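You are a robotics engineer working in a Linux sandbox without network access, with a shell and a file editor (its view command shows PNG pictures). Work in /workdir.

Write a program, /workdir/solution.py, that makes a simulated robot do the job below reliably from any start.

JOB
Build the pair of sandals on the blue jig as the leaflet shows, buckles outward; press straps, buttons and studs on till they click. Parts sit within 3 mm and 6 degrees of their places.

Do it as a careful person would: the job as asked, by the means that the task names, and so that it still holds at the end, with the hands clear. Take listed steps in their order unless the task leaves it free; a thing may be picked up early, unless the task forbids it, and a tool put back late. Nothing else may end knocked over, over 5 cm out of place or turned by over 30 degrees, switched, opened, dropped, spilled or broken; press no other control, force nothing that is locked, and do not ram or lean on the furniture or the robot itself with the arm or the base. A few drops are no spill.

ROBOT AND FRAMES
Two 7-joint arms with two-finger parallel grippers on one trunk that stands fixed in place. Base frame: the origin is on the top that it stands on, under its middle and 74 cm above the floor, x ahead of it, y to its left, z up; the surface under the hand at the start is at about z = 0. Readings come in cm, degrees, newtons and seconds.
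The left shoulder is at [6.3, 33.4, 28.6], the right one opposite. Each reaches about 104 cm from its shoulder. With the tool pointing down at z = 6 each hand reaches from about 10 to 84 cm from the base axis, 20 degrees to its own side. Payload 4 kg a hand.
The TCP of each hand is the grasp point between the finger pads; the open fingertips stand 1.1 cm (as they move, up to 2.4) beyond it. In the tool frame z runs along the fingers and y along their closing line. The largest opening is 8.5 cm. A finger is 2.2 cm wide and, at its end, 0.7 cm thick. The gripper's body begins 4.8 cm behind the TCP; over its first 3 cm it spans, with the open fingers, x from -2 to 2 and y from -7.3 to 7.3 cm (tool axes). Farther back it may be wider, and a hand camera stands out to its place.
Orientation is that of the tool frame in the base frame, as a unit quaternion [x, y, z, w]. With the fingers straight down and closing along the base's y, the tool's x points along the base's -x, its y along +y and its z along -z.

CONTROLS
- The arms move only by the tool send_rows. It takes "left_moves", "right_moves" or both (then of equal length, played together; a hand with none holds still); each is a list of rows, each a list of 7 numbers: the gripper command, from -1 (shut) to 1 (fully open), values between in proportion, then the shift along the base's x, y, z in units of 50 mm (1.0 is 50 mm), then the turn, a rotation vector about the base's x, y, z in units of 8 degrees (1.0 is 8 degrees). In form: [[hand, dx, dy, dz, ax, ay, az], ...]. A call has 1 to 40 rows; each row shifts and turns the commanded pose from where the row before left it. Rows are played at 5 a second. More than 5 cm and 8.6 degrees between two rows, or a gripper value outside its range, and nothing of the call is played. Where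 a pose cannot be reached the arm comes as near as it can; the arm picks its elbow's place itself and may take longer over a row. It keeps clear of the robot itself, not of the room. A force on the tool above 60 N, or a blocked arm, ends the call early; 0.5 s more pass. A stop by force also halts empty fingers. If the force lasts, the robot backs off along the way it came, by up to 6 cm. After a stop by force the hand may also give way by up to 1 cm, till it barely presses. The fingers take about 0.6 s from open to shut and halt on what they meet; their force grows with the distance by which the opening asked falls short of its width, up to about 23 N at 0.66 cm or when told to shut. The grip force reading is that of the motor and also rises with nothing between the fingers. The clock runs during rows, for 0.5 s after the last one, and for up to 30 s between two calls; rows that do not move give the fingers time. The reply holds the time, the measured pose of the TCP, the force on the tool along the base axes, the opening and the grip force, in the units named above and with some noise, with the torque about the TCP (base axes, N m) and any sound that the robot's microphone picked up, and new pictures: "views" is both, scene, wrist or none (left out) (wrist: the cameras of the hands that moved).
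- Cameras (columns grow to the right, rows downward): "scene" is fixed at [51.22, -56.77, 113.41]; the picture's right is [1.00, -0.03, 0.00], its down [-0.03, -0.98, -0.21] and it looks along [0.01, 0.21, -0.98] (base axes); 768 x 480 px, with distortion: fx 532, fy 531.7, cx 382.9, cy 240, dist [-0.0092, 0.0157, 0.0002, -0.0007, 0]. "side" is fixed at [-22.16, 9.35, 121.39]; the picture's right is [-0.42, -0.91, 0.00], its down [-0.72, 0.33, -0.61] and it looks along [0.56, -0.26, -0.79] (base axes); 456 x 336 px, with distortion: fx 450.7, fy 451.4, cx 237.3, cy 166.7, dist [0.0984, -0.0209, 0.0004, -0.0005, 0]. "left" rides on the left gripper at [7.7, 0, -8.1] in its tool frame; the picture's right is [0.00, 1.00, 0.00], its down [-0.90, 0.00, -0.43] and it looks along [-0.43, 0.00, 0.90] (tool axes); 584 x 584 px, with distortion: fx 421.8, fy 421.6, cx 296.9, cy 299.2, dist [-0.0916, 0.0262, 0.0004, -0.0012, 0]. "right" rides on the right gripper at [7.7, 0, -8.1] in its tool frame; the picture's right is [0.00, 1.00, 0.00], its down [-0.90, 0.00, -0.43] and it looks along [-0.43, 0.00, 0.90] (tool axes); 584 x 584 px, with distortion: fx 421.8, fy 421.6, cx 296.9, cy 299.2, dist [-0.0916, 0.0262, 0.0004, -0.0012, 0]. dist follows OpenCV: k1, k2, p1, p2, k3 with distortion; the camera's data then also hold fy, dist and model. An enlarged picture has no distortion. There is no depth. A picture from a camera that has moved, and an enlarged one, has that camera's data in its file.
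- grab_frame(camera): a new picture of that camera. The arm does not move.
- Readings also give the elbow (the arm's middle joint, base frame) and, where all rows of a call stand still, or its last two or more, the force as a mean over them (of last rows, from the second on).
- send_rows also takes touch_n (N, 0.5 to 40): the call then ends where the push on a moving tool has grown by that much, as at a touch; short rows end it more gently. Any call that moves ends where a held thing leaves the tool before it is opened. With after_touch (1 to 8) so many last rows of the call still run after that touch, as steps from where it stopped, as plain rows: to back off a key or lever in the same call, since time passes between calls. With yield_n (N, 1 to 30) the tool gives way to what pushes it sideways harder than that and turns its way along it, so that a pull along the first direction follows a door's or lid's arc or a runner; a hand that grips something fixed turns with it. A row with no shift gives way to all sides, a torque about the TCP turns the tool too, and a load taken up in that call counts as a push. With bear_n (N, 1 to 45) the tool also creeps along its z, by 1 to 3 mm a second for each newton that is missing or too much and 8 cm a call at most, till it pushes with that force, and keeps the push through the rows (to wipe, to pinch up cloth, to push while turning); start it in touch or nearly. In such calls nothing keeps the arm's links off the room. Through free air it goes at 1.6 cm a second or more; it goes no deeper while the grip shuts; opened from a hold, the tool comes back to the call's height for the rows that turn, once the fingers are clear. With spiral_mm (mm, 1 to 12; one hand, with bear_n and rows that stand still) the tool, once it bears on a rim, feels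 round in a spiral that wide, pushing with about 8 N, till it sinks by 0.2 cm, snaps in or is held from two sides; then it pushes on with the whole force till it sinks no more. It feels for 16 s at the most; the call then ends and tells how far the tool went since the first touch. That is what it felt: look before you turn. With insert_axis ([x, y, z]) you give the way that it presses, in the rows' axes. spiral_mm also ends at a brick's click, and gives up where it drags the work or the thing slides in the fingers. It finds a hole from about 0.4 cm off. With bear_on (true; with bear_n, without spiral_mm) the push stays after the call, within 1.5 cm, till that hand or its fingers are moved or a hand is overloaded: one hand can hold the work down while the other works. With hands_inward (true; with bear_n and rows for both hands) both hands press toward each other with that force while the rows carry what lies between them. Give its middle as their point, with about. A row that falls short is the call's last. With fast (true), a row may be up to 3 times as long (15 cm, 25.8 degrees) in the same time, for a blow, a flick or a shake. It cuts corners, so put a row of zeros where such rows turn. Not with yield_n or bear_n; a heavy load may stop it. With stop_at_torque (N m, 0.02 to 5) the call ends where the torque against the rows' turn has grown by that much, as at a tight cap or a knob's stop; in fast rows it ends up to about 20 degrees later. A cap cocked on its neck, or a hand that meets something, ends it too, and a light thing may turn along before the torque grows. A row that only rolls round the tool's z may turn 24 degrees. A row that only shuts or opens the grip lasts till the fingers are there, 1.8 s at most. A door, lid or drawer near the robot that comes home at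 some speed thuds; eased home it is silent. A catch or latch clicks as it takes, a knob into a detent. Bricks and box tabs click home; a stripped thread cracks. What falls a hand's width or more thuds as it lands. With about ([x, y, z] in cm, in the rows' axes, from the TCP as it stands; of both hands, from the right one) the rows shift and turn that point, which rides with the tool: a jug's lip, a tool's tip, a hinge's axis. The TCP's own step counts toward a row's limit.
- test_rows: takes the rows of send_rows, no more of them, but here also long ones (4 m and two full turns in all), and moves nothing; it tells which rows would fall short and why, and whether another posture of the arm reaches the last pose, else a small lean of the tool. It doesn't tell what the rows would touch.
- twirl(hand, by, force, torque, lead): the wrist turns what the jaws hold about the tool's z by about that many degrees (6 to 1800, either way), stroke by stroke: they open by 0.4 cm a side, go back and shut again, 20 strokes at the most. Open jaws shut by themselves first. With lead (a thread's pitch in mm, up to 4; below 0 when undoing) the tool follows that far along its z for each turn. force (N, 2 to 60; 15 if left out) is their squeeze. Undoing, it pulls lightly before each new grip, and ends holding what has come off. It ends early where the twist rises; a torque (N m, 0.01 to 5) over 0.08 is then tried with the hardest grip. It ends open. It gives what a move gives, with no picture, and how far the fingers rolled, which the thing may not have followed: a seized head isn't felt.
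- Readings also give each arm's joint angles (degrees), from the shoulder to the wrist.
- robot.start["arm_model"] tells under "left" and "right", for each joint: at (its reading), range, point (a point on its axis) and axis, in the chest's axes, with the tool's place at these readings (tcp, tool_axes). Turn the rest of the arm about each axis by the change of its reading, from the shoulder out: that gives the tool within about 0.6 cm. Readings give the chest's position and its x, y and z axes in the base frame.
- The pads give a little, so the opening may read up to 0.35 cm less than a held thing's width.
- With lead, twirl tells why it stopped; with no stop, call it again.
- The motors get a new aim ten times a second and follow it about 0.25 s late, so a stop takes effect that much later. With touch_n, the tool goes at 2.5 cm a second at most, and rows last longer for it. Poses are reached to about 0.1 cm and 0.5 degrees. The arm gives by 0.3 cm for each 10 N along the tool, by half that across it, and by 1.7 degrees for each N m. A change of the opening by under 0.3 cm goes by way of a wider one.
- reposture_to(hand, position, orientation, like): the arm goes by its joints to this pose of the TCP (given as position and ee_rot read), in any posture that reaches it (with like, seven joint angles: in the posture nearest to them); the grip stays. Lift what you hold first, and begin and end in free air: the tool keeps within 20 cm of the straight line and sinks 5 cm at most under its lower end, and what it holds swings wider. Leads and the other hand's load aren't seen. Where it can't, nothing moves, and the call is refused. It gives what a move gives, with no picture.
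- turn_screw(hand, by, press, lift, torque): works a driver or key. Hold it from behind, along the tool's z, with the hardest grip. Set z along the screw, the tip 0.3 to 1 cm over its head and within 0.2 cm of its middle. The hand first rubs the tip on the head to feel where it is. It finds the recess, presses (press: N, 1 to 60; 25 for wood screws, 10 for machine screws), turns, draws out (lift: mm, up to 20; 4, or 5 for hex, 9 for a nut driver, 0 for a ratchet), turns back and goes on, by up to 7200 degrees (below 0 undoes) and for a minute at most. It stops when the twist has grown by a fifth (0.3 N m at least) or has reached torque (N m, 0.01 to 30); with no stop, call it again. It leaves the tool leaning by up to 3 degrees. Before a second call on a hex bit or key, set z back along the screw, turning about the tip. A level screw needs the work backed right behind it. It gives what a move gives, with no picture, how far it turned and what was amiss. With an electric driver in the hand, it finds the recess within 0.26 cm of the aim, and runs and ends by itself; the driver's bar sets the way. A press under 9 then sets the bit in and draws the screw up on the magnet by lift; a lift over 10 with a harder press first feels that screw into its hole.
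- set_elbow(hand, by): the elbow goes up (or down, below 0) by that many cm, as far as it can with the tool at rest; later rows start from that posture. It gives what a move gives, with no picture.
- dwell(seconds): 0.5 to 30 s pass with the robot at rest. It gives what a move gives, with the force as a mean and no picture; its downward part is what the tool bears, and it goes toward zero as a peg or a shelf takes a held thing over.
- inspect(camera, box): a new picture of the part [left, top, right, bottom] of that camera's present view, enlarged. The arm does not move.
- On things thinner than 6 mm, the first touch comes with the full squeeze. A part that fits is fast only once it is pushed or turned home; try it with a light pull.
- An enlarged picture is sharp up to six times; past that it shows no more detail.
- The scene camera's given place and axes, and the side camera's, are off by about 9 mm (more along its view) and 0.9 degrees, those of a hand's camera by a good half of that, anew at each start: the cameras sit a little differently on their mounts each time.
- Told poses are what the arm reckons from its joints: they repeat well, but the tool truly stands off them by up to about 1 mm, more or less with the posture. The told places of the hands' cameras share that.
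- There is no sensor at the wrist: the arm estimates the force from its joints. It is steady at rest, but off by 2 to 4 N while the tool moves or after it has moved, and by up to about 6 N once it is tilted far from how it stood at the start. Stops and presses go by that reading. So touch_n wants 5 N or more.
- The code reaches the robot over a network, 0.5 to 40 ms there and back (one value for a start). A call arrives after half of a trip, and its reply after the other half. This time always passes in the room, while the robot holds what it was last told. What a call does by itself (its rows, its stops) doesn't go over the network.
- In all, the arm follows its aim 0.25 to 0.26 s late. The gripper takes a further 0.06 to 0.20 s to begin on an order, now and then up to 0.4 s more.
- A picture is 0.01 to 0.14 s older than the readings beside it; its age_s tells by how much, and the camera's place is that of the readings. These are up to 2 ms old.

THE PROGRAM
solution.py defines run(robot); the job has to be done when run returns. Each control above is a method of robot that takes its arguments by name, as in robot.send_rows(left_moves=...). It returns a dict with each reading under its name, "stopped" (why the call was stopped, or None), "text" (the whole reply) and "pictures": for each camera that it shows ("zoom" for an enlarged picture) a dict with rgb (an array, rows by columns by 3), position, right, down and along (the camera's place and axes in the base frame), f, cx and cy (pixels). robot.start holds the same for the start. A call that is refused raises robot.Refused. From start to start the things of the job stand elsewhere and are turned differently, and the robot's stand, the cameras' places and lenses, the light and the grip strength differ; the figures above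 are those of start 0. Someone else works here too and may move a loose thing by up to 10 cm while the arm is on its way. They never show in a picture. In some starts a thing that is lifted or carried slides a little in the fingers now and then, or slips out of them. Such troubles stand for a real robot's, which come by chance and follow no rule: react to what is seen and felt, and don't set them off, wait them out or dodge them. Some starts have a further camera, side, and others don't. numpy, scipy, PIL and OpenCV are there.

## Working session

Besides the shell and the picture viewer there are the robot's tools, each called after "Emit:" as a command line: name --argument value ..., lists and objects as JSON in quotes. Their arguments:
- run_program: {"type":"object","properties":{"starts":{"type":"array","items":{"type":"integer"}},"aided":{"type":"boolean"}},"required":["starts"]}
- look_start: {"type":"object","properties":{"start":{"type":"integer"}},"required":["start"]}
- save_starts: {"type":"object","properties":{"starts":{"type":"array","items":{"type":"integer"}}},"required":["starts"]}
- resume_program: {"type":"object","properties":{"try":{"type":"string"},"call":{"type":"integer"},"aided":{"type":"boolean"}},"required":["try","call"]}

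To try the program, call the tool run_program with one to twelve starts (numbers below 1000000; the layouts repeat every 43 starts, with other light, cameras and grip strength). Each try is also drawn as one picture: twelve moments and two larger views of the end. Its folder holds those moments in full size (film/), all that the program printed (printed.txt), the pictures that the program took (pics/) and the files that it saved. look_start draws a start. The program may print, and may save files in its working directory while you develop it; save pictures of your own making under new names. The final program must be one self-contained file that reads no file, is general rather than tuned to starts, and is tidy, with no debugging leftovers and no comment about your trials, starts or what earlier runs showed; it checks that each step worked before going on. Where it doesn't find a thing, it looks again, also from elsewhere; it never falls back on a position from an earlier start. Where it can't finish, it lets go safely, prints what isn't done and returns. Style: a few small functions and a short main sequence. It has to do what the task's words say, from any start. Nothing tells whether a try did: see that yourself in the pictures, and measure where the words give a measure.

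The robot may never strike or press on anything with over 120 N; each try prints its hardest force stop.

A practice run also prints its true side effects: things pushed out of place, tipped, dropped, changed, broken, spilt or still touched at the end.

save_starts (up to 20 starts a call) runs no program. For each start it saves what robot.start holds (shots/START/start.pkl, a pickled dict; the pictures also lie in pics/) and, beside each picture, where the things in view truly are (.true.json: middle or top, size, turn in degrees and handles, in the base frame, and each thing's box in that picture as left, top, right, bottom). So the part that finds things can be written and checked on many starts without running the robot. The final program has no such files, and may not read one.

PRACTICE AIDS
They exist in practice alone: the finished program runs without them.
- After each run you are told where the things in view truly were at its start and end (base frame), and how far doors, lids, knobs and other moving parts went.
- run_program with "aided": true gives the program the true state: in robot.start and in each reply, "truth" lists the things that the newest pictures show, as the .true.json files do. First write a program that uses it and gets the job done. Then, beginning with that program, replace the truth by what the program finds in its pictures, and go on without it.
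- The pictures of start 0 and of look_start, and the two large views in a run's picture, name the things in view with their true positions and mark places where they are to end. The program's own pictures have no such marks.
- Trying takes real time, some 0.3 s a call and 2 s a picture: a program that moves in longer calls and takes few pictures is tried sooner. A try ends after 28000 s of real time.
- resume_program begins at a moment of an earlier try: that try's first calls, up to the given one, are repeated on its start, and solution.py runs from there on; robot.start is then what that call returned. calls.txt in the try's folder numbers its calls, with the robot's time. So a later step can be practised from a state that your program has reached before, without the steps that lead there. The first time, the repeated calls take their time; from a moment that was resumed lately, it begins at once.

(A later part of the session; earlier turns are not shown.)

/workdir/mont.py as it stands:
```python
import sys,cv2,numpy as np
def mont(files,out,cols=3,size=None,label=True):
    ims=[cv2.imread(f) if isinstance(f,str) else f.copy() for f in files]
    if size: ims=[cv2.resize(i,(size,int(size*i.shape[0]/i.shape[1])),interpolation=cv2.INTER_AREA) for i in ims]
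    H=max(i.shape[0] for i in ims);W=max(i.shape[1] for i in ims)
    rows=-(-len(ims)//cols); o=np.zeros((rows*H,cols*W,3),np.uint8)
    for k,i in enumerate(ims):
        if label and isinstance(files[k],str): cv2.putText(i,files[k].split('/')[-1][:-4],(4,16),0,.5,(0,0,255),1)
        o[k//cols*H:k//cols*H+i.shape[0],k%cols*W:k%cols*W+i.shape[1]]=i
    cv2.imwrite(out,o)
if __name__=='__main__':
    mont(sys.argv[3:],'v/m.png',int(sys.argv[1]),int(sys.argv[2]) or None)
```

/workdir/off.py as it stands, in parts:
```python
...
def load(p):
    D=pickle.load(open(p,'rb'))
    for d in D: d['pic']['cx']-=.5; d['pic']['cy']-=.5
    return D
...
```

View /workdir/v/m.png

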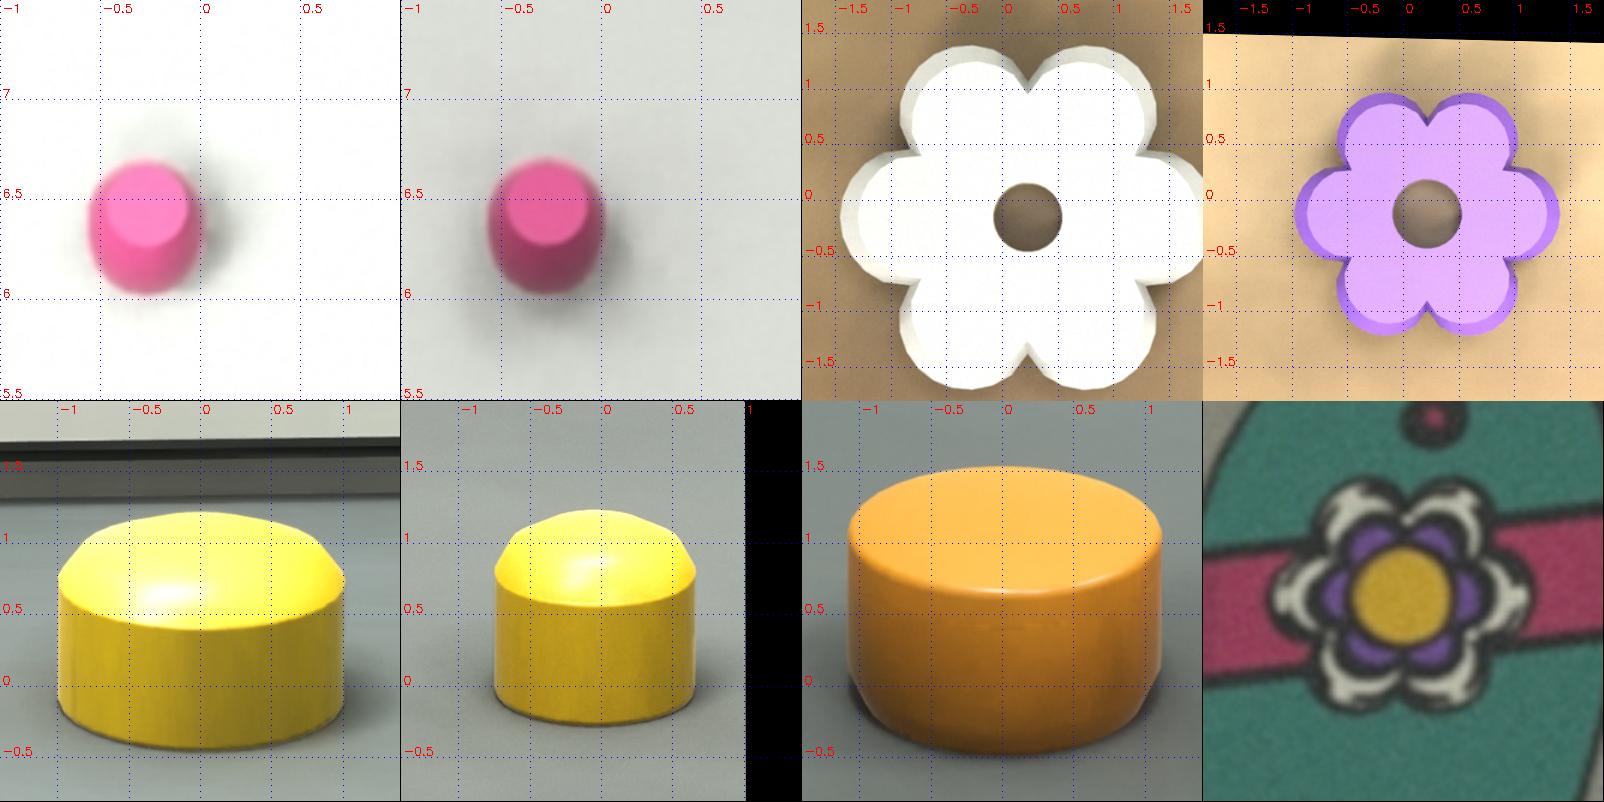

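```bash
cd /workdir; ls; cat lib0.py; cat off.py
```

```text
cal20.pkl
ds.pkl
ds3.pkl
jigs.pkl
lib0.py
mont.py
off.py
pics
reach.py
runs
shots
solution.py
start0
stats.py
t1.py
t2.py
t3.py
t4.py
t5.py
t6.py
t7.py
t8.py
v
import numpy as np, cv2, time, pickle
from scipy.spatial.transform import Rotation as Rot
DOWN=Rot.from_quat([0,1,0,0])
SH={'left':np.array([6.3,33.4,28.6]),'right':np.array([6.3,-33.4,28.6])}
def down(yaw=0,pitch=0):
    return Rot.from_euler('z',yaw,degrees=True)*Rot.from_euler('y',-pitch,degrees=True)*DOWN
def split(R):
    z=-R.apply([0,0,1]); ax=np.cross([0,0,1],z); n=np.linalg.norm(ax)
    tilt=ax/max(n,1e-9)*np.arctan2(n,z[2])
    return tilt,(Rot.from_rotvec(-tilt)*R*DOWN.inv()).as_rotvec(degrees=True)[2]
class Bot:
    def __init__(s,robot):
        s.r=robot; s.last=robot.start; s.grip={'left':1,'right':1}; s.data=[]
        s.cmd={h:s.pose(h) for h in SH}
    def pose(s,h): return np.array(s.last[h+'_position'],float),Rot.from_quat(s.last[h+'_ee_rot'])
    def rows(s,h,poses):
        p0,R0=s.pose(h); rows=[]
        for p,R in poses:
            rows.append([float(x) for x in [s.grip[h],*((p-p0)/5),*((R*R0.inv()).as_rotvec(degrees=True)/8)]]); p0,R0=p,R
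        return rows
    def move(s,h,p=None,R=None,grip=None,step=4.5,**kw):
        p0,R0=s.pose(h)
        p=p0 if p is None else np.array(p,float); R=R0 if R is None else R
        if grip is not None: s.grip[h]=grip
        t0,y0=split(R0); t1,y1=split(R)
        az=lambda q,R: np.degrees(np.arctan2(*(q-R.apply([0,0,31])-SH[h])[1::-1]))
        j7=s.last[h+'_joint angles'][6]; rel=180-j7 if h=='left' else 180+j7
        y0=y0+360*np.round((az(p0,R0)+rel-y0)/360)
        y1n=y0+(y1-y0+180)%360-180
        y1=y1n if -5<y1n-az(p,R)<365 or abs(y1n-y0)<5 else az(p,R)+(y1-az(p,R))%360
        n=int(max(1,np.ceil(np.linalg.norm(p-p0)/step),np.ceil(np.hypot(y1-y0,np.degrees(np.linalg.norm(t1-t0)))/7)))
        poses=[(p0+(p-p0)*u,Rot.from_rotvec(t0+(t1-t0)*u)*down(y0+(y1-y0)*u)) for u in np.arange(1,n+1)/n]
        while poses:
            s.last=s.r.send_rows(**{h+'_moves':s.rows(h,poses[:40])},**(kw if len(poses)<=40 else {})); poses=poses[40:]
        e=np.linalg.norm(s.pose(h)[0]-p); a=np.degrees((s.pose(h)[1]*R.inv()).magnitude())
        print('move',h,np.round(p,2),'n',n,'err %.2f %.1f'%(e,a),s.last['stopped'],s.last[h+'_joint angles'],'t',s.last['time'],round(time.time()-T0,1))
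        return s.last
    def zoom(s,h,P,size,tag):
        p,R=s.pose(h); c=dict(s.r.start['pictures'][h]) if h in s.r.start['pictures'] else dict(f=421.8,cx=296.9,cy=299.2,dist=[-.0916,.0262,0,0,0])
        c.update(position=p+R.apply([7.7,0,-8.1]),right=R.apply([0,1,0]),down=R.apply([-.9026,0,-.4304]),along=R.apply([-.4304,0,.9026]))
        u=proj(c,P); w=size/2*c['f']/((P-c['position'])@c['along'])
        box=np.clip([u[0]-w,u[1]-w,u[0]+w,u[1]+w],0,584).astype(int).tolist()
        pic=s.r.inspect(camera=h,box=box)['pictures']['zoom']; s.keep(h,pic,tag)
    def frame(s,h,tag):
        s.keep(h,s.r.grab_frame(camera=h)['pictures'][h],tag)
    def keep(s,h,pic,tag):
        s.data.append(dict(pic=pic,hand=h,tag=tag,p=s.pose(h)[0],q=s.pose(h)[1].as_quat(),gap=s.last[h+'_finger_gap'],j=s.last[h+'_joint angles']))
    def look(s,h,P,dist,yaw,pitch):
        R=down(yaw,pitch); d=R.apply([-np.sin(.2),0,np.cos(.2)])
        s.move(h,np.array(P)-d*dist-R.apply([7.7,0,-8.1]),R)
    def save(s): pickle.dump(s.data,open('data.pkl','wb'))
T0=time.time()
def proj(c,P):
    d=np.array(P,float)-c['position']; x=d@c['right']/(d@c['along']); y=d@c['down']/(d@c['along'])
    k=c.get('dist',[0]*5); r2=x*x+y*y; g=1+k[0]*r2+k[1]*r2*r2
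    return np.array([c['cx']+c['f']*(x*g+2*k[2]*x*y+k[3]*(r2+2*x*x)), c['cy']+c.get('fy',c['f'])*(y*g+k[2]*(r2+2*y*y)+2*k[3]*x*y)]).T
def ik(h,p,R):
    w=np.array(p)-R.apply([0,0,30.95])-[6,33 if h=='left' else -33,28.57]
    d=np.linalg.norm(w); az=np.arctan2(w[1],w[0])
    j4=np.arccos(np.clip((d*d-42.08**2-31.43**2)/(2*42.08*31.43),-1,1))
    j2=np.arccos(w[2]/d)-np.arctan2(31.43*np.sin(j4),42.08+31.43*np.cos(j4))
    a,j6,b=(Rot.from_euler('ZY',[az,j2+j4]).inv()*R*Rot.from_euler('z',np.pi)).as_euler('ZYZ')
    s=1 if h=='left' else -1
    return np.degrees([-s*az,j2,0,j4,s*a,j6,s*b])
def rep(s,h,p,R):
    q=ik(h,p,R)
    if not 5<q[3]<143 or abs(q[5])>115: print('skip',np.round(q)); return False
    try: s.last=s.r.reposture_to(hand=h,position=[float(x) for x in p],orientation=R.as_quat().tolist(),like=q.tolist())
    except s.r.Refused as e:
        print('REFUSED',e,np.round(q)); return False
    e=np.linalg.norm(s.pose(h)[0]-p); a=np.degrees((s.pose(h)[1]*R.inv()).magnitude())
    print('rep',h,np.round(q),'err %.2f %.1f'%(e,a),s.last['stopped'],np.round(s.last[h+'_joint angles']),'t',s.last['time'],round(time.time()-T0,1))
    return True
def look(s,h,P,dist,yaw,pitch):
    R=down(yaw,pitch); d=R.apply([-np.sin(.2),0,np.cos(.2)])
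    return rep(s,h,np.array(P)-d*dist-R.apply([7.7,0,-8.1]),R)
Bot.rep=rep; Bot.look=look
import numpy as np, cv2, pickle
from scipy.spatial.transform import Rotation as Rot
from scipy.optimize import least_squares
from scipy.ndimage import map_coordinates
from mont import mont
np.set_printoptions(precision=3,suppress=True,linewidth=200)
def T6(v):
    T=np.eye(4);T[:3,3]=v[:3];T[:3,:3]=Rot.from_rotvec(v[3:],degrees=True).as_matrix();return T
def flat(x,y,z,yaw): return T6([x,y,z,0,0,yaw])
def app(T,P): return P@T[:3,:3].T+T[:3,3]
def told(c):
    T=np.eye(4);T[:3,:3]=Rot.from_matrix(np.array([c['right'],c['down'],c['along']]).T).as_matrix();T[:3,3]=c['position'];return T
def proj(c,T,P):
    q=app(np.linalg.inv(T),P);x=q[...,0]/q[...,2];y=q[...,1]/q[...,2]
    k=c.get('dist',[0]*5); r2=x*x+y*y; g=1+k[0]*r2+k[1]*r2*r2
    return np.stack([c['cx']+c['f']*(x*g+2*k[2]*x*y+k[3]*(r2+2*x*x)), c['cy']+c.get('fy',c['f'])*(y*g+k[2]*(r2+2*y*y)+2*k[3]*x*y)],-1)
def samp(im,uv): return map_coordinates(im,[uv[...,1],uv[...,0]],order=1,cval=np.nan)
def rect(c,T,F,xs,ys):
    X,Y=np.meshgrid(xs,ys[::-1]);uv=proj(c,T,app(F,np.stack([X,Y,0*X],-1))).astype(np.float32)
    return cv2.remap(c['rgb'][...,::-1],uv[...,0],uv[...,1],cv2.INTER_LINEAR)
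from scipy.interpolate import CubicSpline
def loop(C,n=200):
    C=np.vstack([C,C[:1]]); s=np.r_[0,np.cumsum(np.linalg.norm(np.diff(C,axis=0),axis=1))]
    return CubicSpline(s,C,bc_type='periodic')(np.linspace(0,s[-1],n,endpoint=False))
def normals(P):
    t=np.roll(P,-1,0)-np.roll(P,1,0); t=t[:,:2]/np.linalg.norm(t[:,:2],axis=1)[:,None]; return np.c_[t[:,1],-t[:,0]]
def ridge(c,T,P,N,w):
    s=np.linspace(-w,w,61); Q=P[:,None]+N[:,None]*s[:,None]
    v=samp(c['rgb'][...,0].astype(float),proj(c,T,Q)); ok=np.isfinite(v).all(1); v=np.nan_to_num(v)
    k=v.argmax(1); top=v.max(1); bg=np.percentile(v,25,axis=1)
    wt=np.clip(v-(bg+.4*(top-bg))[:,None],0,None); m=(wt*s).sum(1)/(wt.sum(1)+1e-9); sd=np.sqrt((wt*(s-m[:,None])**2).sum(1)/(wt.sum(1)+1e-9))
    ok&=(top-bg>50)&(sd<.08)
    return ok,proj(c,T,P+N*m[:,None])
def rays(c,uv):
    K=np.array([[c['f'],0,c['cx']],[0,c.get('fy',c['f']),c['cy']],[0,0,1]])
    x=cv2.undistortPointsIter(np.array(uv,float).reshape(-1,1,2),K,np.array(c.get('dist',[0.]*5)),None,None,(3,20,1e-9))[:,0]
    return np.c_[x,np.ones(len(x))]
def onplane(T,r,z=0):
    d=r@T[:3,:3].T; return T[:3,3]+d*((z-T[2,3])/d[:,2])[:,None]
def load(p):
    D=pickle.load(open(p,'rb'))
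    for d in D: d['pic']['cx']-=.5; d['pic']['cy']-=.5
    return D
def grid(im,xs,ys,step=1):
    im=im.copy()
    for v in np.arange(np.ceil(xs[0]/step)*step,xs[-1],step):
        k=int(round((v-xs[0])/(xs[1]-xs[0]))); im[::6,k]=(255,0,0); cv2.putText(im,'%g'%v,(k+2,12),0,.4,(0,0,255))
    for v in np.arange(np.ceil(ys[0]/step)*step,ys[-1],step):
        k=int(round((ys[-1]-v)/(ys[1]-ys[0]))); im[k,::6]=(255,0,0); cv2.putText(im,'%g'%v,(2,k-2),0,.4,(0,0,255))
    return im
```

```bash
cd /workdir; cat t7.py; cat t5.py; cat solution.py; cat reach.py | head -60
```

```text
from off import *
from scipy.ndimage import gaussian_filter1d
D6,D7,D8=pickle.load(open('ds3.pkl','rb'))
def ring(r,z,n=32):
    a=np.arange(n)*2*np.pi/n; return np.c_[r*np.cos(a),r*np.sin(a),np.full(n,z)]
def lathe(*prof): return np.vstack([ring(r,z) for r,z in prof])
def section(c,u,v,t,w,b=.07):
    k=np.array([(sx*(t/2-bx),sy*(w/2-by)) for sx in(1,-1) for sy in(1,-1) for bx,by in((b,0),(0,b))])
    return np.array(c)+k[:,:1]*u+k[:,1:]*v
X,Y,Z=np.eye(3)
def chain(S): return [np.vstack(p) for p in zip(S,S[1:])]
def leg(x,y,u,v,t,w,top,b,ch):
    return np.vstack([section([x,y,0],u,v,t-2*ch,w-2*ch,b/2),section([x,y,.25],u,v,t,w,b),section([x,y,top],u,v,t,w,b)])
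def arch(a,dy,z0,top,n,t,w,wt,b,ch,pr,pt,dz,s2):
    an=np.linspace(0,np.pi,25);r=(abs(np.cos(an))**n+np.sin(an)**n)**(-1/n)
    x=np.r_[1,r*np.cos(an),-1];z=np.r_[1.3,z0+(top-z0)*r*np.sin(an),1.3]
    tx,tz=np.gradient(x*a),np.gradient(z);N=np.c_[tz,0*x,-tx]/np.hypot(tx,tz)[:,None]
    P=chain([section([a*x,-dy*(x+s2*(x**3-x)),z],u,Y,t,w,b) for x,z,u in zip(x,z,N)])
    return P+[leg(s*a,-s*dy,X,Y,t,wt,1.3,b,ch) for s in(1,-1)]+[lathe((pr,top),(pr,pt-.2),(pr-.07,pt)),lathe((.7,top),(.7,dz))]
def heel(a,yi,yo,yb,yc,n,t,zc,w,wt,wb,b,ch,yc2):
    an=np.linspace(0,np.pi,21);r=(abs(np.cos(an))**n+np.sin(an)**n)**(-1/n)
    c=np.where(an<np.pi/2,yc,yc2)
    x=a*np.r_[1,r*np.cos(an),-1];y=np.r_[yo+wt/2,c+(yb-c)*r*np.sin(an),yi+wt/2]
    tx,ty=np.gradient(x),np.gradient(y);N=np.c_[ty,-tx,0*x]/np.hypot(tx,ty)[:,None]
    P=chain([section([x,y,zc],u,Z,t,w,b) for x,y,u in zip(x,y,N)])
    return P+[leg(a,yo,X,Y,t,wt,zc,b,ch),leg(-a,yi,X,Y,t,wt,zc,b,ch),leg(0,yb,Y,X,t,wb,zc,b,ch)]
def cap(r,h,top,rt): return [lathe((r,0),(r,h),(rt*r,h+(top-h)*.7),(.3*r,top-.015))]
def cush(r,rb,hb,top,ct): return [lathe((rb,0),(r,hb),(r,top-ct),(r-ct,top))]
def member(c,hue):
    rgb=c['rgb'].astype(np.float32);h=cv2.cvtColor(rgb/255,cv2.COLOR_RGB2HSV);g=np.median(rgb[h[...,1]<.2],0);h=cv2.cvtColor((rgb/g*g.mean()/255).astype(np.float32),cv2.COLOR_RGB2HSV)
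    return np.clip((h[...,1]-.1)/.3,0,1)*np.clip((30-abs((h[...,0]-hue+180)%360-180))/10,0,1)
def corr(d,F,pieces,reach):
    c=d['pic'];mask=np.zeros((584*2,584*2),np.uint8);I=[];o=0
    UV=proj(c,d['T'],app(F,np.vstack(pieces)))
    for p in pieces:
        uv=UV[o:o+len(p)];h=cv2.convexHull(uv.astype(np.float32),returnPoints=False)[:,0]
        cv2.fillConvexPoly(mask,np.round(uv[h]*32).astype(np.int32),1,shift=4)
        for i,j in zip(h,np.roll(h,-1)):
            k=int(np.linalg.norm(uv[i]-uv[j])/4+.7)
            I+=[(o+i,o+j,(q+.5)/k) for q in range(k)]
        o+=len(p)
    I=np.array(I);i,j,f=I[:,0].astype(int),I[:,1].astype(int),I[:,2:]
    uv=UV[i]*(1-f)+UV[j]*f;t=UV[j]-UV[i];n=np.c_[t[:,1],-t[:,0]]/np.linalg.norm(t,axis=1)[:,None]
    V=np.vstack(pieces);uv=proj(c,d['T'],app(F,V[i]*(1-f)+V[j]*f))
    ok=samp(mask.astype(float),2*(uv+1.*n))<.5
    s=np.arange(-reach-3,reach+4);pr=samp(d['m'],uv[:,None]+n[:,None]*s[:,None]);ok&=np.isfinite(pr).all(1)
    g=-gaussian_filter1d(np.nan_to_num(pr),1.2,order=1,axis=1);k=g[:,3:-3].argmax(1)+3;r=np.arange(len(k))
    a,b,e=g[r,k-1],g[r,k],g[r,k+1];ok&=(b>.12)&(b>=a)&(b>=e);off=s[k]+.5*(a-e)/(a-2*b+e-1e-9)
    return i[ok],j[ok],f[ok],n[ok],(uv+n*off[:,None])[ok],uv[ok]
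def fit(fn,p0,groups,hue,fixed=()):
    p0=np.array(p0,float);n=len(p0);views=[(g,d) for g,(_,_,ds) in enumerate(groups) for d in ds]
    x=np.r_[p0,np.zeros(3*len(groups)),np.zeros(2*len(views))]
    for g,d in views: d['m']=member(d['pic'],hue)
    Fs=lambda x,g:groups[g][0]@flat(*x[n+3*g:n+3*g+2],0,x[n+3*g+2])@np.diag([groups[g][1],1,1,1])
    wt=np.full(n,3.);wt[list(fixed)]=1e4
    for reach in(25,15,8,6,6):
        C=[corr(d,Fs(x,g),fn(*x[:n]),reach) for g,d in views]
        def res(x):
            V=np.vstack(fn(*x[:n]));sh=x[n+3*len(groups):].reshape(-1,2)
            return np.concatenate([((proj(d['pic'],d['T'],app(Fs(x,g),V[i]*(1-f)+V[j]*f))+s-m)*nn).sum(1) for (g,d),(i,j,f,nn,m,_),s in zip(views,C,sh)]+[(x[:n]-p0)*wt,sh.ravel()*1.])
        s=least_squares(res,x,loss='soft_l1',f_scale=1.,max_nfev=25);x=s.x
    print(fn.__name__,dict(zip(fn.__code__.co_varnames,x[:n].round(3).tolist())),'\n pose',x[n:n+3*len(groups)],'shift',x[n+3*len(groups):].round(1),'res',np.median(abs(s.fun)).round(2))
    for (g,d),c in list(zip(views,C))[:4]:
        im=d['pic']['rgb'][...,::-1].copy()
        for u in c[5]: cv2.circle(im,tuple(np.round(u).astype(int).tolist()),1,(0,255,0),-1)
        ims.append(im)
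ims=[]
if __name__=='__main__':
  fit(arch,[3.235,.45,1.6,4.2,2.8,.36,1.8,1.5,.07,.1,.25,6.2,4.45,0],[(flat(55.7,-58.7,0,-50)@flat(-.14,0,0,0),1,D7[16:20]),(flat(48.3,-20.7,0,-91)@flat(-.14,0,0,0),1,D6[31:36]),(flat(55.4,-5.5,0,-25)@flat(.14,0,0,0),-1,D8[7:10])],333)
  fit(arch,[2.44,.43,2.4,5.6,2.5,.36,1.8,1.5,.07,.1,.25,6.7,5.85,0],[(flat(38.5,-12.6,0,-146)@flat(.14,0,0,0),-1,D7[28:31]+D8[:5])],333)
  fit(heel,[2.41,1.5,.95,-2.07,.1,2,.36,4.4,1.6,1.5,1.2,.07,.1,.1],[(flat(29.7,-31.1,0,54)@flat(.14,0,0,0),-1,D7[21:27])],333)
  mont(ims,'v/m.png',4,400)
  fit(cap,[1,.95,1.2,.7],[(flat(73.8,-20.3,0,0),1,D8[5:7])],50)
  fit(cap,[.7,.95,1.2,.7],[(flat(49.2,11.6,0,0),1,D7[39:41])],50)
  fit(cush,[1.1,1,.25,1.3,.04],[(flat(68.6,-64.7,0,0),1,D7[20:21])],35)
from off import *
from reach import truth
x20,C=pickle.load(open('cal20.pkl','rb'))
o=loop(C,200)+[6,-.25];res=.25
def tmpl(yaw):
    R=Rot.from_euler('z',yaw,degrees=True).as_matrix()[:2,:2]
    px=lambda P:np.round((np.array(P)@R.T*[1,-1]/res+80)*16).astype(np.int32)
    t=np.zeros((161,161),np.float32)
    sq=np.array([[1,1],[1,-1],[-1,-1],[-1,1]])
    cv2.fillPoly(t,[px(sq*[14,13])],-1.5,shift=4);cv2.fillPoly(t,[px(sq*[12.3,11.3])],1,shift=4)
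    w=np.zeros((161,161),np.float32);cv2.polylines(w,[px(o),px(o*[-1,1])],True,1,2,shift=4)
    return t,w-cv2.GaussianBlur(w,(0,0),3)
xs=np.arange(0,90,res);ys=np.arange(-70,40,res);J={};ims=[]
for s in range(30):
    d=pickle.load(open(f'shots/{s}/start.pkl','rb'));best=(-1e9,)
    for cam in('scene','side'):
        c=d['pictures'][cam];im=rect(c,told(c),flat(0,0,.9,0),xs,ys).astype(np.float32)+1
        b=((im[...,0]>1.35*im[...,2])&(im[...,0]>1.05*im[...,1])).astype(np.float32)
        w=im[...,2]/255*cv2.morphologyEx(b,cv2.MORPH_CLOSE,np.ones((7,7)))
        for yaw in np.arange(-125,-25,1.):
            t,tw=tmpl(yaw);m=cv2.matchTemplate(b,t,cv2.TM_CCORR)+10*cv2.matchTemplate(w,tw,cv2.TM_CCORR);_,v,_,l=cv2.minMaxLoc(m)
            if v>best[0]:best=(v,xs[l[0]+80],ys[::-1][l[1]+80],yaw,cam)
    J[s]=best[1:4];F=flat(best[1],best[2],0,best[3]);Fi=np.linalg.inv(F)
    print(s,np.round(best[1:4],1),best[4],'L,R base in jig',app(Fi,np.array([[6,33,0],[6,-33,0]]))[:,:2].round().tolist())
    c=d['pictures']['scene'];gx=np.arange(-75,70,.4);gy=np.arange(-55,60,.4)
    im=grid(rect(c,told(c),F,gx,gy),gx,gy,20);cv2.putText(im,str(s),(20,280),0,.8,(0,255,255),2);ims.append(im)
pickle.dump(J,open('jigs.pkl','wb'))
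mont(ims,'v/m.png',5)
P=np.vstack([app(np.linalg.inv(flat(*J[s][:2],0,J[s][2])),np.array([t['centre'] for t in truth(s)])) for s in J]);print(P.min(0),P.max(0))
import numpy as np, cv2, time, pickle
from scipy.spatial.transform import Rotation as Rot
DOWN=Rot.from_quat([0,1,0,0])
SH={'left':np.array([6.3,33.4,28.6]),'right':np.array([6.3,-33.4,28.6])}
def down(yaw=0,pitch=0):
    return Rot.from_euler('z',yaw,degrees=True)*Rot.from_euler('y',-pitch,degrees=True)*DOWN
def split(R):
    z=-R.apply([0,0,1]); ax=np.cross([0,0,1],z); n=np.linalg.norm(ax)
    tilt=ax/max(n,1e-9)*np.arctan2(n,z[2])
    return tilt,(Rot.from_rotvec(-tilt)*R*DOWN.inv()).as_rotvec(degrees=True)[2]
class Bot:
    def __init__(s,robot):
        s.r=robot; s.last=robot.start; s.grip={'left':1,'right':1}; s.data=[]
        s.cmd={h:s.pose(h) for h in SH}
    def pose(s,h): return np.array(s.last[h+'_position'],float),Rot.from_quat(s.last[h+'_ee_rot'])
    def rows(s,h,poses):
        p0,R0=s.pose(h); rows=[]
        for p,R in poses:
            rows.append([float(x) for x in [s.grip[h],*((p-p0)/5),*((R*R0.inv()).as_rotvec(degrees=True)/8)]]); p0,R0=p,R
        return rows
    def move(s,h,p=None,R=None,grip=None,step=4.5,**kw):
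        p0,R0=s.pose(h)
        p=p0 if p is None else np.array(p,float); R=R0 if R is None else R
        if grip is not None: s.grip[h]=grip
        t0,y0=split(R0); t1,y1=split(R)
        az=lambda q,R: np.degrees(np.arctan2(*(q-R.apply([0,0,31])-SH[h])[1::-1]))
        j7=s.last[h+'_joint angles'][6]; rel=180-j7 if h=='left' else 180+j7
        y0=y0+360*np.round((az(p0,R0)+rel-y0)/360)
        y1n=y0+(y1-y0+180)%360-180
        y1=y1n if -5<y1n-az(p,R)<365 or abs(y1n-y0)<5 else az(p,R)+(y1-az(p,R))%360
        n=int(max(1,np.ceil(np.linalg.norm(p-p0)/step),np.ceil(np.hypot(y1-y0,np.degrees(np.linalg.norm(t1-t0)))/7)))
        poses=[(p0+(p-p0)*u,Rot.from_rotvec(t0+(t1-t0)*u)*down(y0+(y1-y0)*u)) for u in np.arange(1,n+1)/n]
        while poses:
            s.last=s.r.send_rows(**{h+'_moves':s.rows(h,poses[:40])},**(kw if len(poses)<=40 else {})); poses=poses[40:]
        e=np.linalg.norm(s.pose(h)[0]-p); a=np.degrees((s.pose(h)[1]*R.inv()).magnitude())
        print('move',h,np.round(p,2),'n',n,'err %.2f %.1f'%(e,a),s.last['stopped'],s.last[h+'_joint angles'],'t',s.last['time'],round(time.time()-T0,1))
        return s.last
    def zoom(s,h,P,size,tag):
        p,R=s.pose(h); c=dict(s.r.start['pictures'][h]) if h in s.r.start['pictures'] else dict(f=421.8,cx=296.9,cy=299.2,dist=[-.0916,.0262,0,0,0])
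        c.update(position=p+R.apply([7.7,0,-8.1]),right=R.apply([0,1,0]),down=R.apply([-.9026,0,-.4304]),along=R.apply([-.4304,0,.9026]))
        u=proj(c,P); w=size/2*c['f']/((P-c['position'])@c['along'])
        box=np.clip([u[0]-w,u[1]-w,u[0]+w,u[1]+w],0,584).astype(int).tolist()
        pic=s.r.inspect(camera=h,box=box)['pictures']['zoom']; s.keep(h,pic,tag)
    def frame(s,h,tag):
        s.keep(h,s.r.grab_frame(camera=h)['pictures'][h],tag)
    def keep(s,h,pic,tag):
        s.data.append(dict(pic=pic,hand=h,tag=tag,p=s.pose(h)[0],q=s.pose(h)[1].as_quat(),gap=s.last[h+'_finger_gap'],j=s.last[h+'_joint angles']))
    def look(s,h,P,dist,yaw,pitch):
        R=down(yaw,pitch); d=R.apply([-np.sin(.2),0,np.cos(.2)])
        s.move(h,np.array(P)-d*dist-R.apply([7.7,0,-8.1]),R)
    def save(s): pickle.dump(s.data,open('data.pkl','wb'))
T0=time.time()
def proj(c,P):
    d=np.array(P,float)-c['position']; x=d@c['right']/(d@c['along']); y=d@c['down']/(d@c['along'])
    k=c.get('dist',[0]*5); r2=x*x+y*y; g=1+k[0]*r2+k[1]*r2*r2
    return np.array([c['cx']+c['f']*(x*g+2*k[2]*x*y+k[3]*(r2+2*x*x)), c['cy']+c.get('fy',c['f'])*(y*g+k[2]*(r2+2*y*y)+2*k[3]*x*y)]).T
def ik(h,p,R):
    w=np.array(p)-R.apply([0,0,30.95])-[6,33 if h=='left' else -33,28.57]
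    d=np.linalg.norm(w); az=np.arctan2(w[1],w[0])
    j4=np.arccos(np.clip((d*d-42.08**2-31.43**2)/(2*42.08*31.43),-1,1))
    j2=np.arccos(w[2]/d)-np.arctan2(31.43*np.sin(j4),42.08+31.43*np.cos(j4))
    a,j6,b=(Rot.from_euler('ZY',[az,j2+j4]).inv()*R*Rot.from_euler('z',np.pi)).as_euler('ZYZ')
    s=1 if h=='left' else -1
    return np.degrees([-s*az,j2,0,j4,s*a,j6,s*b])
def rep(s,h,p,R):
    q=ik(h,p,R)
    if not 5<q[3]<143 or abs(q[5])>115: print('skip',np.round(q)); return False
    try: s.last=s.r.reposture_to(hand=h,position=[float(x) for x in p],orientation=R.as_quat().tolist(),like=q.tolist())
    except s.r.Refused as e:
        print('REFUSED',e,np.round(q)); return False
    e=np.linalg.norm(s.pose(h)[0]-p); a=np.degrees((s.pose(h)[1]*R.inv()).magnitude())
    print('rep',h,np.round(q),'err %.2f %.1f'%(e,a),s.last['stopped'],np.round(s.last[h+'_joint angles']),'t',s.last['time'],round(time.time()-T0,1))
    return True
def look(s,h,P,dist,yaw,pitch):
    R=down(yaw,pitch); d=R.apply([-np.sin(.2),0,np.cos(.2)])
    return rep(s,h,np.array(P)-d*dist-R.apply([7.7,0,-8.1]),R)
Bot.rep=rep; Bot.look=look
def run(robot):
    b=Bot(robot); sc=robot.start['pictures']['scene']; print('began',time.time())
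    def sz(P,size,tag):
        P=np.array(P,float);u=proj(sc,P); w=size/2*sc['f']/((P-sc['position'])@sc['along'])
        box=np.clip([u[0]-w,u[1]-w,u[0]+w,u[1]+w],0,[768,480,768,480]).astype(int).tolist()
        b.keep('left',robot.inspect(camera='scene',box=box)['pictures']['zoom'],tag)
    def views(h,L):
        for tag,P,size,vs in L:
            for yaw,pitch in vs:
                if b.look(h,np.array(P),25,yaw,pitch): b.zoom(h,np.array(P),size,tag)
    try:
      if sc['position'][2]<50:
        for t in robot.start['truth'][:5]:
            if 'flower' in t['name'] or 'bed' in t['name']: sz(t['centre'],10,t['name'])
        sz([0,0,12],28,'pole'); sz([60,-10,14],36,'leaflet')
        for yaw in (180,90):
            b.rep('left',[38,-10,14],down(yaw))
            for g in (1,0,-1):
                b.move('left',grip=g); b.frame('left','finger')
                if g==1: sz([38,-10,26],32,'hand')
                if yaw==90 or g==-1: sz([38,-10,19],18,'hand')
      else:
        views('right',(('lmid',[38.5,-12.6,3.4],9,((-11,30),(34,35),(70,35),(124,30),(214,25),(170,40))),))
        views('right',(('stud',[73.8,-20.3,.6],3.5,((60,20),(45,60))),))
        views('right',(('ltoe',[55.4,-5.5,3.1],9,((65,55),(110,45),(155,20),(155,-11))),))
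    finally: b.save(); print('ended',time.time())
import json,pickle,glob,numpy as np
from scipy.spatial.transform import Rotation as Rot
def truth(s):
    th={}
    for f in sorted(glob.glob(f'shots/{s}/pics/*.true.json'))[::-1]:
        for t in json.load(open(f))['things']: th.setdefault((t['name'],tuple(t['centre'])),t)
    return list(th.values())
def fk(m,q):
    R=np.eye(3);t=np.zeros(3);pts=[];axes=[]
    for a,p,ax,x in zip(m['at'],m['point'],m['axis'],q):
        p=R@np.array(p)+t; ax=R@np.array(ax); ax/=np.linalg.norm(ax);pts.append(p);axes.append(ax)
        r=Rot.from_rotvec(ax*np.radians(x-a)).as_matrix(); R=r@R; t=r@(t-p)+p
    return R@np.array(m['tcp'])+t,R@np.array(m['tool_axes']).T,np.array(pts),np.array(axes)
if __name__=='__main__':
  for s in range(30):
    out=[]
    for t in truth(s):
        c=np.array(t['centre'][:2]); dl=np.linalg.norm(c-[6,33]); dr=np.linalg.norm(c-[6,-33])
        if not(26<dl<70 or 26<dr<70): out.append('%s %d/%d'%(t['name'],dl,dr))
        if np.linalg.norm(c)<18: out.append('POLE %s %s'%(t['name'],c))
        if min(dl,dr)<18: out.append('BASE %s %d/%d'%(t['name'],dl,dr))
    print(s,'; '.join(out))
  d=pickle.load(open('shots/0/start.pkl','rb'))
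  np.set_printoptions(precision=2,suppress=True)
  for h in('left','right'):
    p,R,pts,ax=fk(d['arm_model'][h],[0]*7);print(p,R.tolist(),np.c_[pts,ax],sep='\n')
```

View /workdir/start0/pics/000_scene.png

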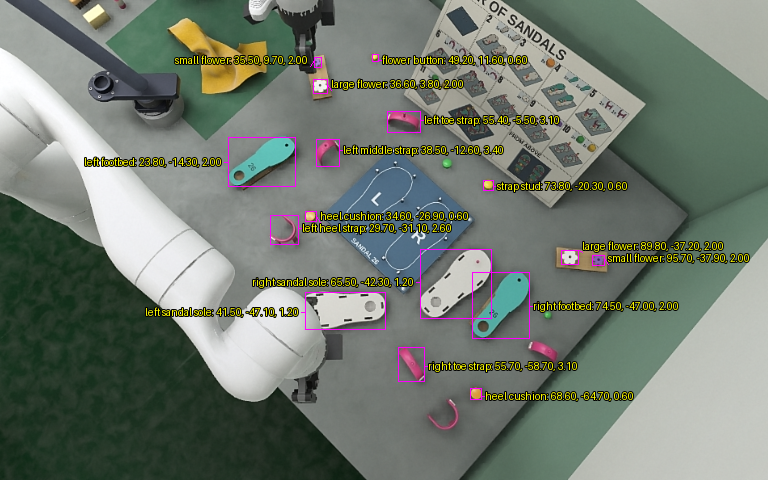

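```bash
cd /workdir; ls runs; ls runs/*/pics | head -120; python3 - <<'E'
from off import *
D6,D7,D8=pickle.load(open('ds3.pkl','rb'))
mont([d['pic']['rgb'][...,::-1] for d in D7[0:41:2]+D8[::3]],'v/m.png',7,240)
E
```

```text
003_start2
004_start20
005_start20
006_start20
007_start0
008_start0
008_start23
runs/003_start2/pics:
000_left.json
000_left.png
000_right.json
000_right.png
000_scene.json
000_scene.png
000_side.json
000_side.png
001_zoom.json
001_zoom.png
002_zoom.json
002_zoom.png
003_zoom.json
003_zoom.png
004_zoom.json
004_zoom.png
005_zoom.json
005_zoom.png

runs/004_start20/pics:
000_left.json
000_left.png
000_right.json
000_right.png
000_scene.json
000_scene.png
000_side.json
000_side.png
001_right.json
001_right.png
002_zoom.json
002_zoom.png
003_zoom.json
003_zoom.png
004_zoom.json
004_zoom.png
005_zoom.json
005_zoom.png
006_zoom.json
006_zoom.png

runs/005_start20/pics:
000_left.json
000_left.png
000_right.json
000_right.png
000_scene.json
000_scene.png
000_side.json
000_side.png
002_zoom.json
002_zoom.png
003_zoom.json
003_zoom.png
004_zoom.json
004_zoom.png
005_zoom.json
005_zoom.png
006_zoom.json
006_zoom.png
007_zoom.json
007_zoom.png
008_zoom.json
008_zoom.png
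009_zoom.json
009_zoom.png
010_zoom.json
010_zoom.png
011_right.json
011_right.png
012_zoom.json
012_zoom.png
013_right.json
013_right.png
014_zoom.json
014_zoom.png

runs/006_start20/pics:
000_left.json
000_left.png
000_right.json
000_right.png
000_scene.json
000_scene.png
000_side.json
000_side.png
002_right.json
002_right.png
003_zoom.json
003_zoom.png
004_zoom.json
004_zoom.png
005_zoom.json
005_zoom.png
006_zoom.json
006_zoom.png
008_right.json
008_right.png
009_zoom.json
009_zoom.png
010_zoom.json
010_zoom.png
011_zoom.json
011_zoom.png
012_zoom.json
012_zoom.png
015_right.json
015_right.png
016_zoom.json
016_zoom.png
017_zoom.json
017_zoom.png
018_zoom.json
018_zoom.png
019_zoom.json
019_zoom.png
021_right.json
021_right.png
022_zoom.json
```

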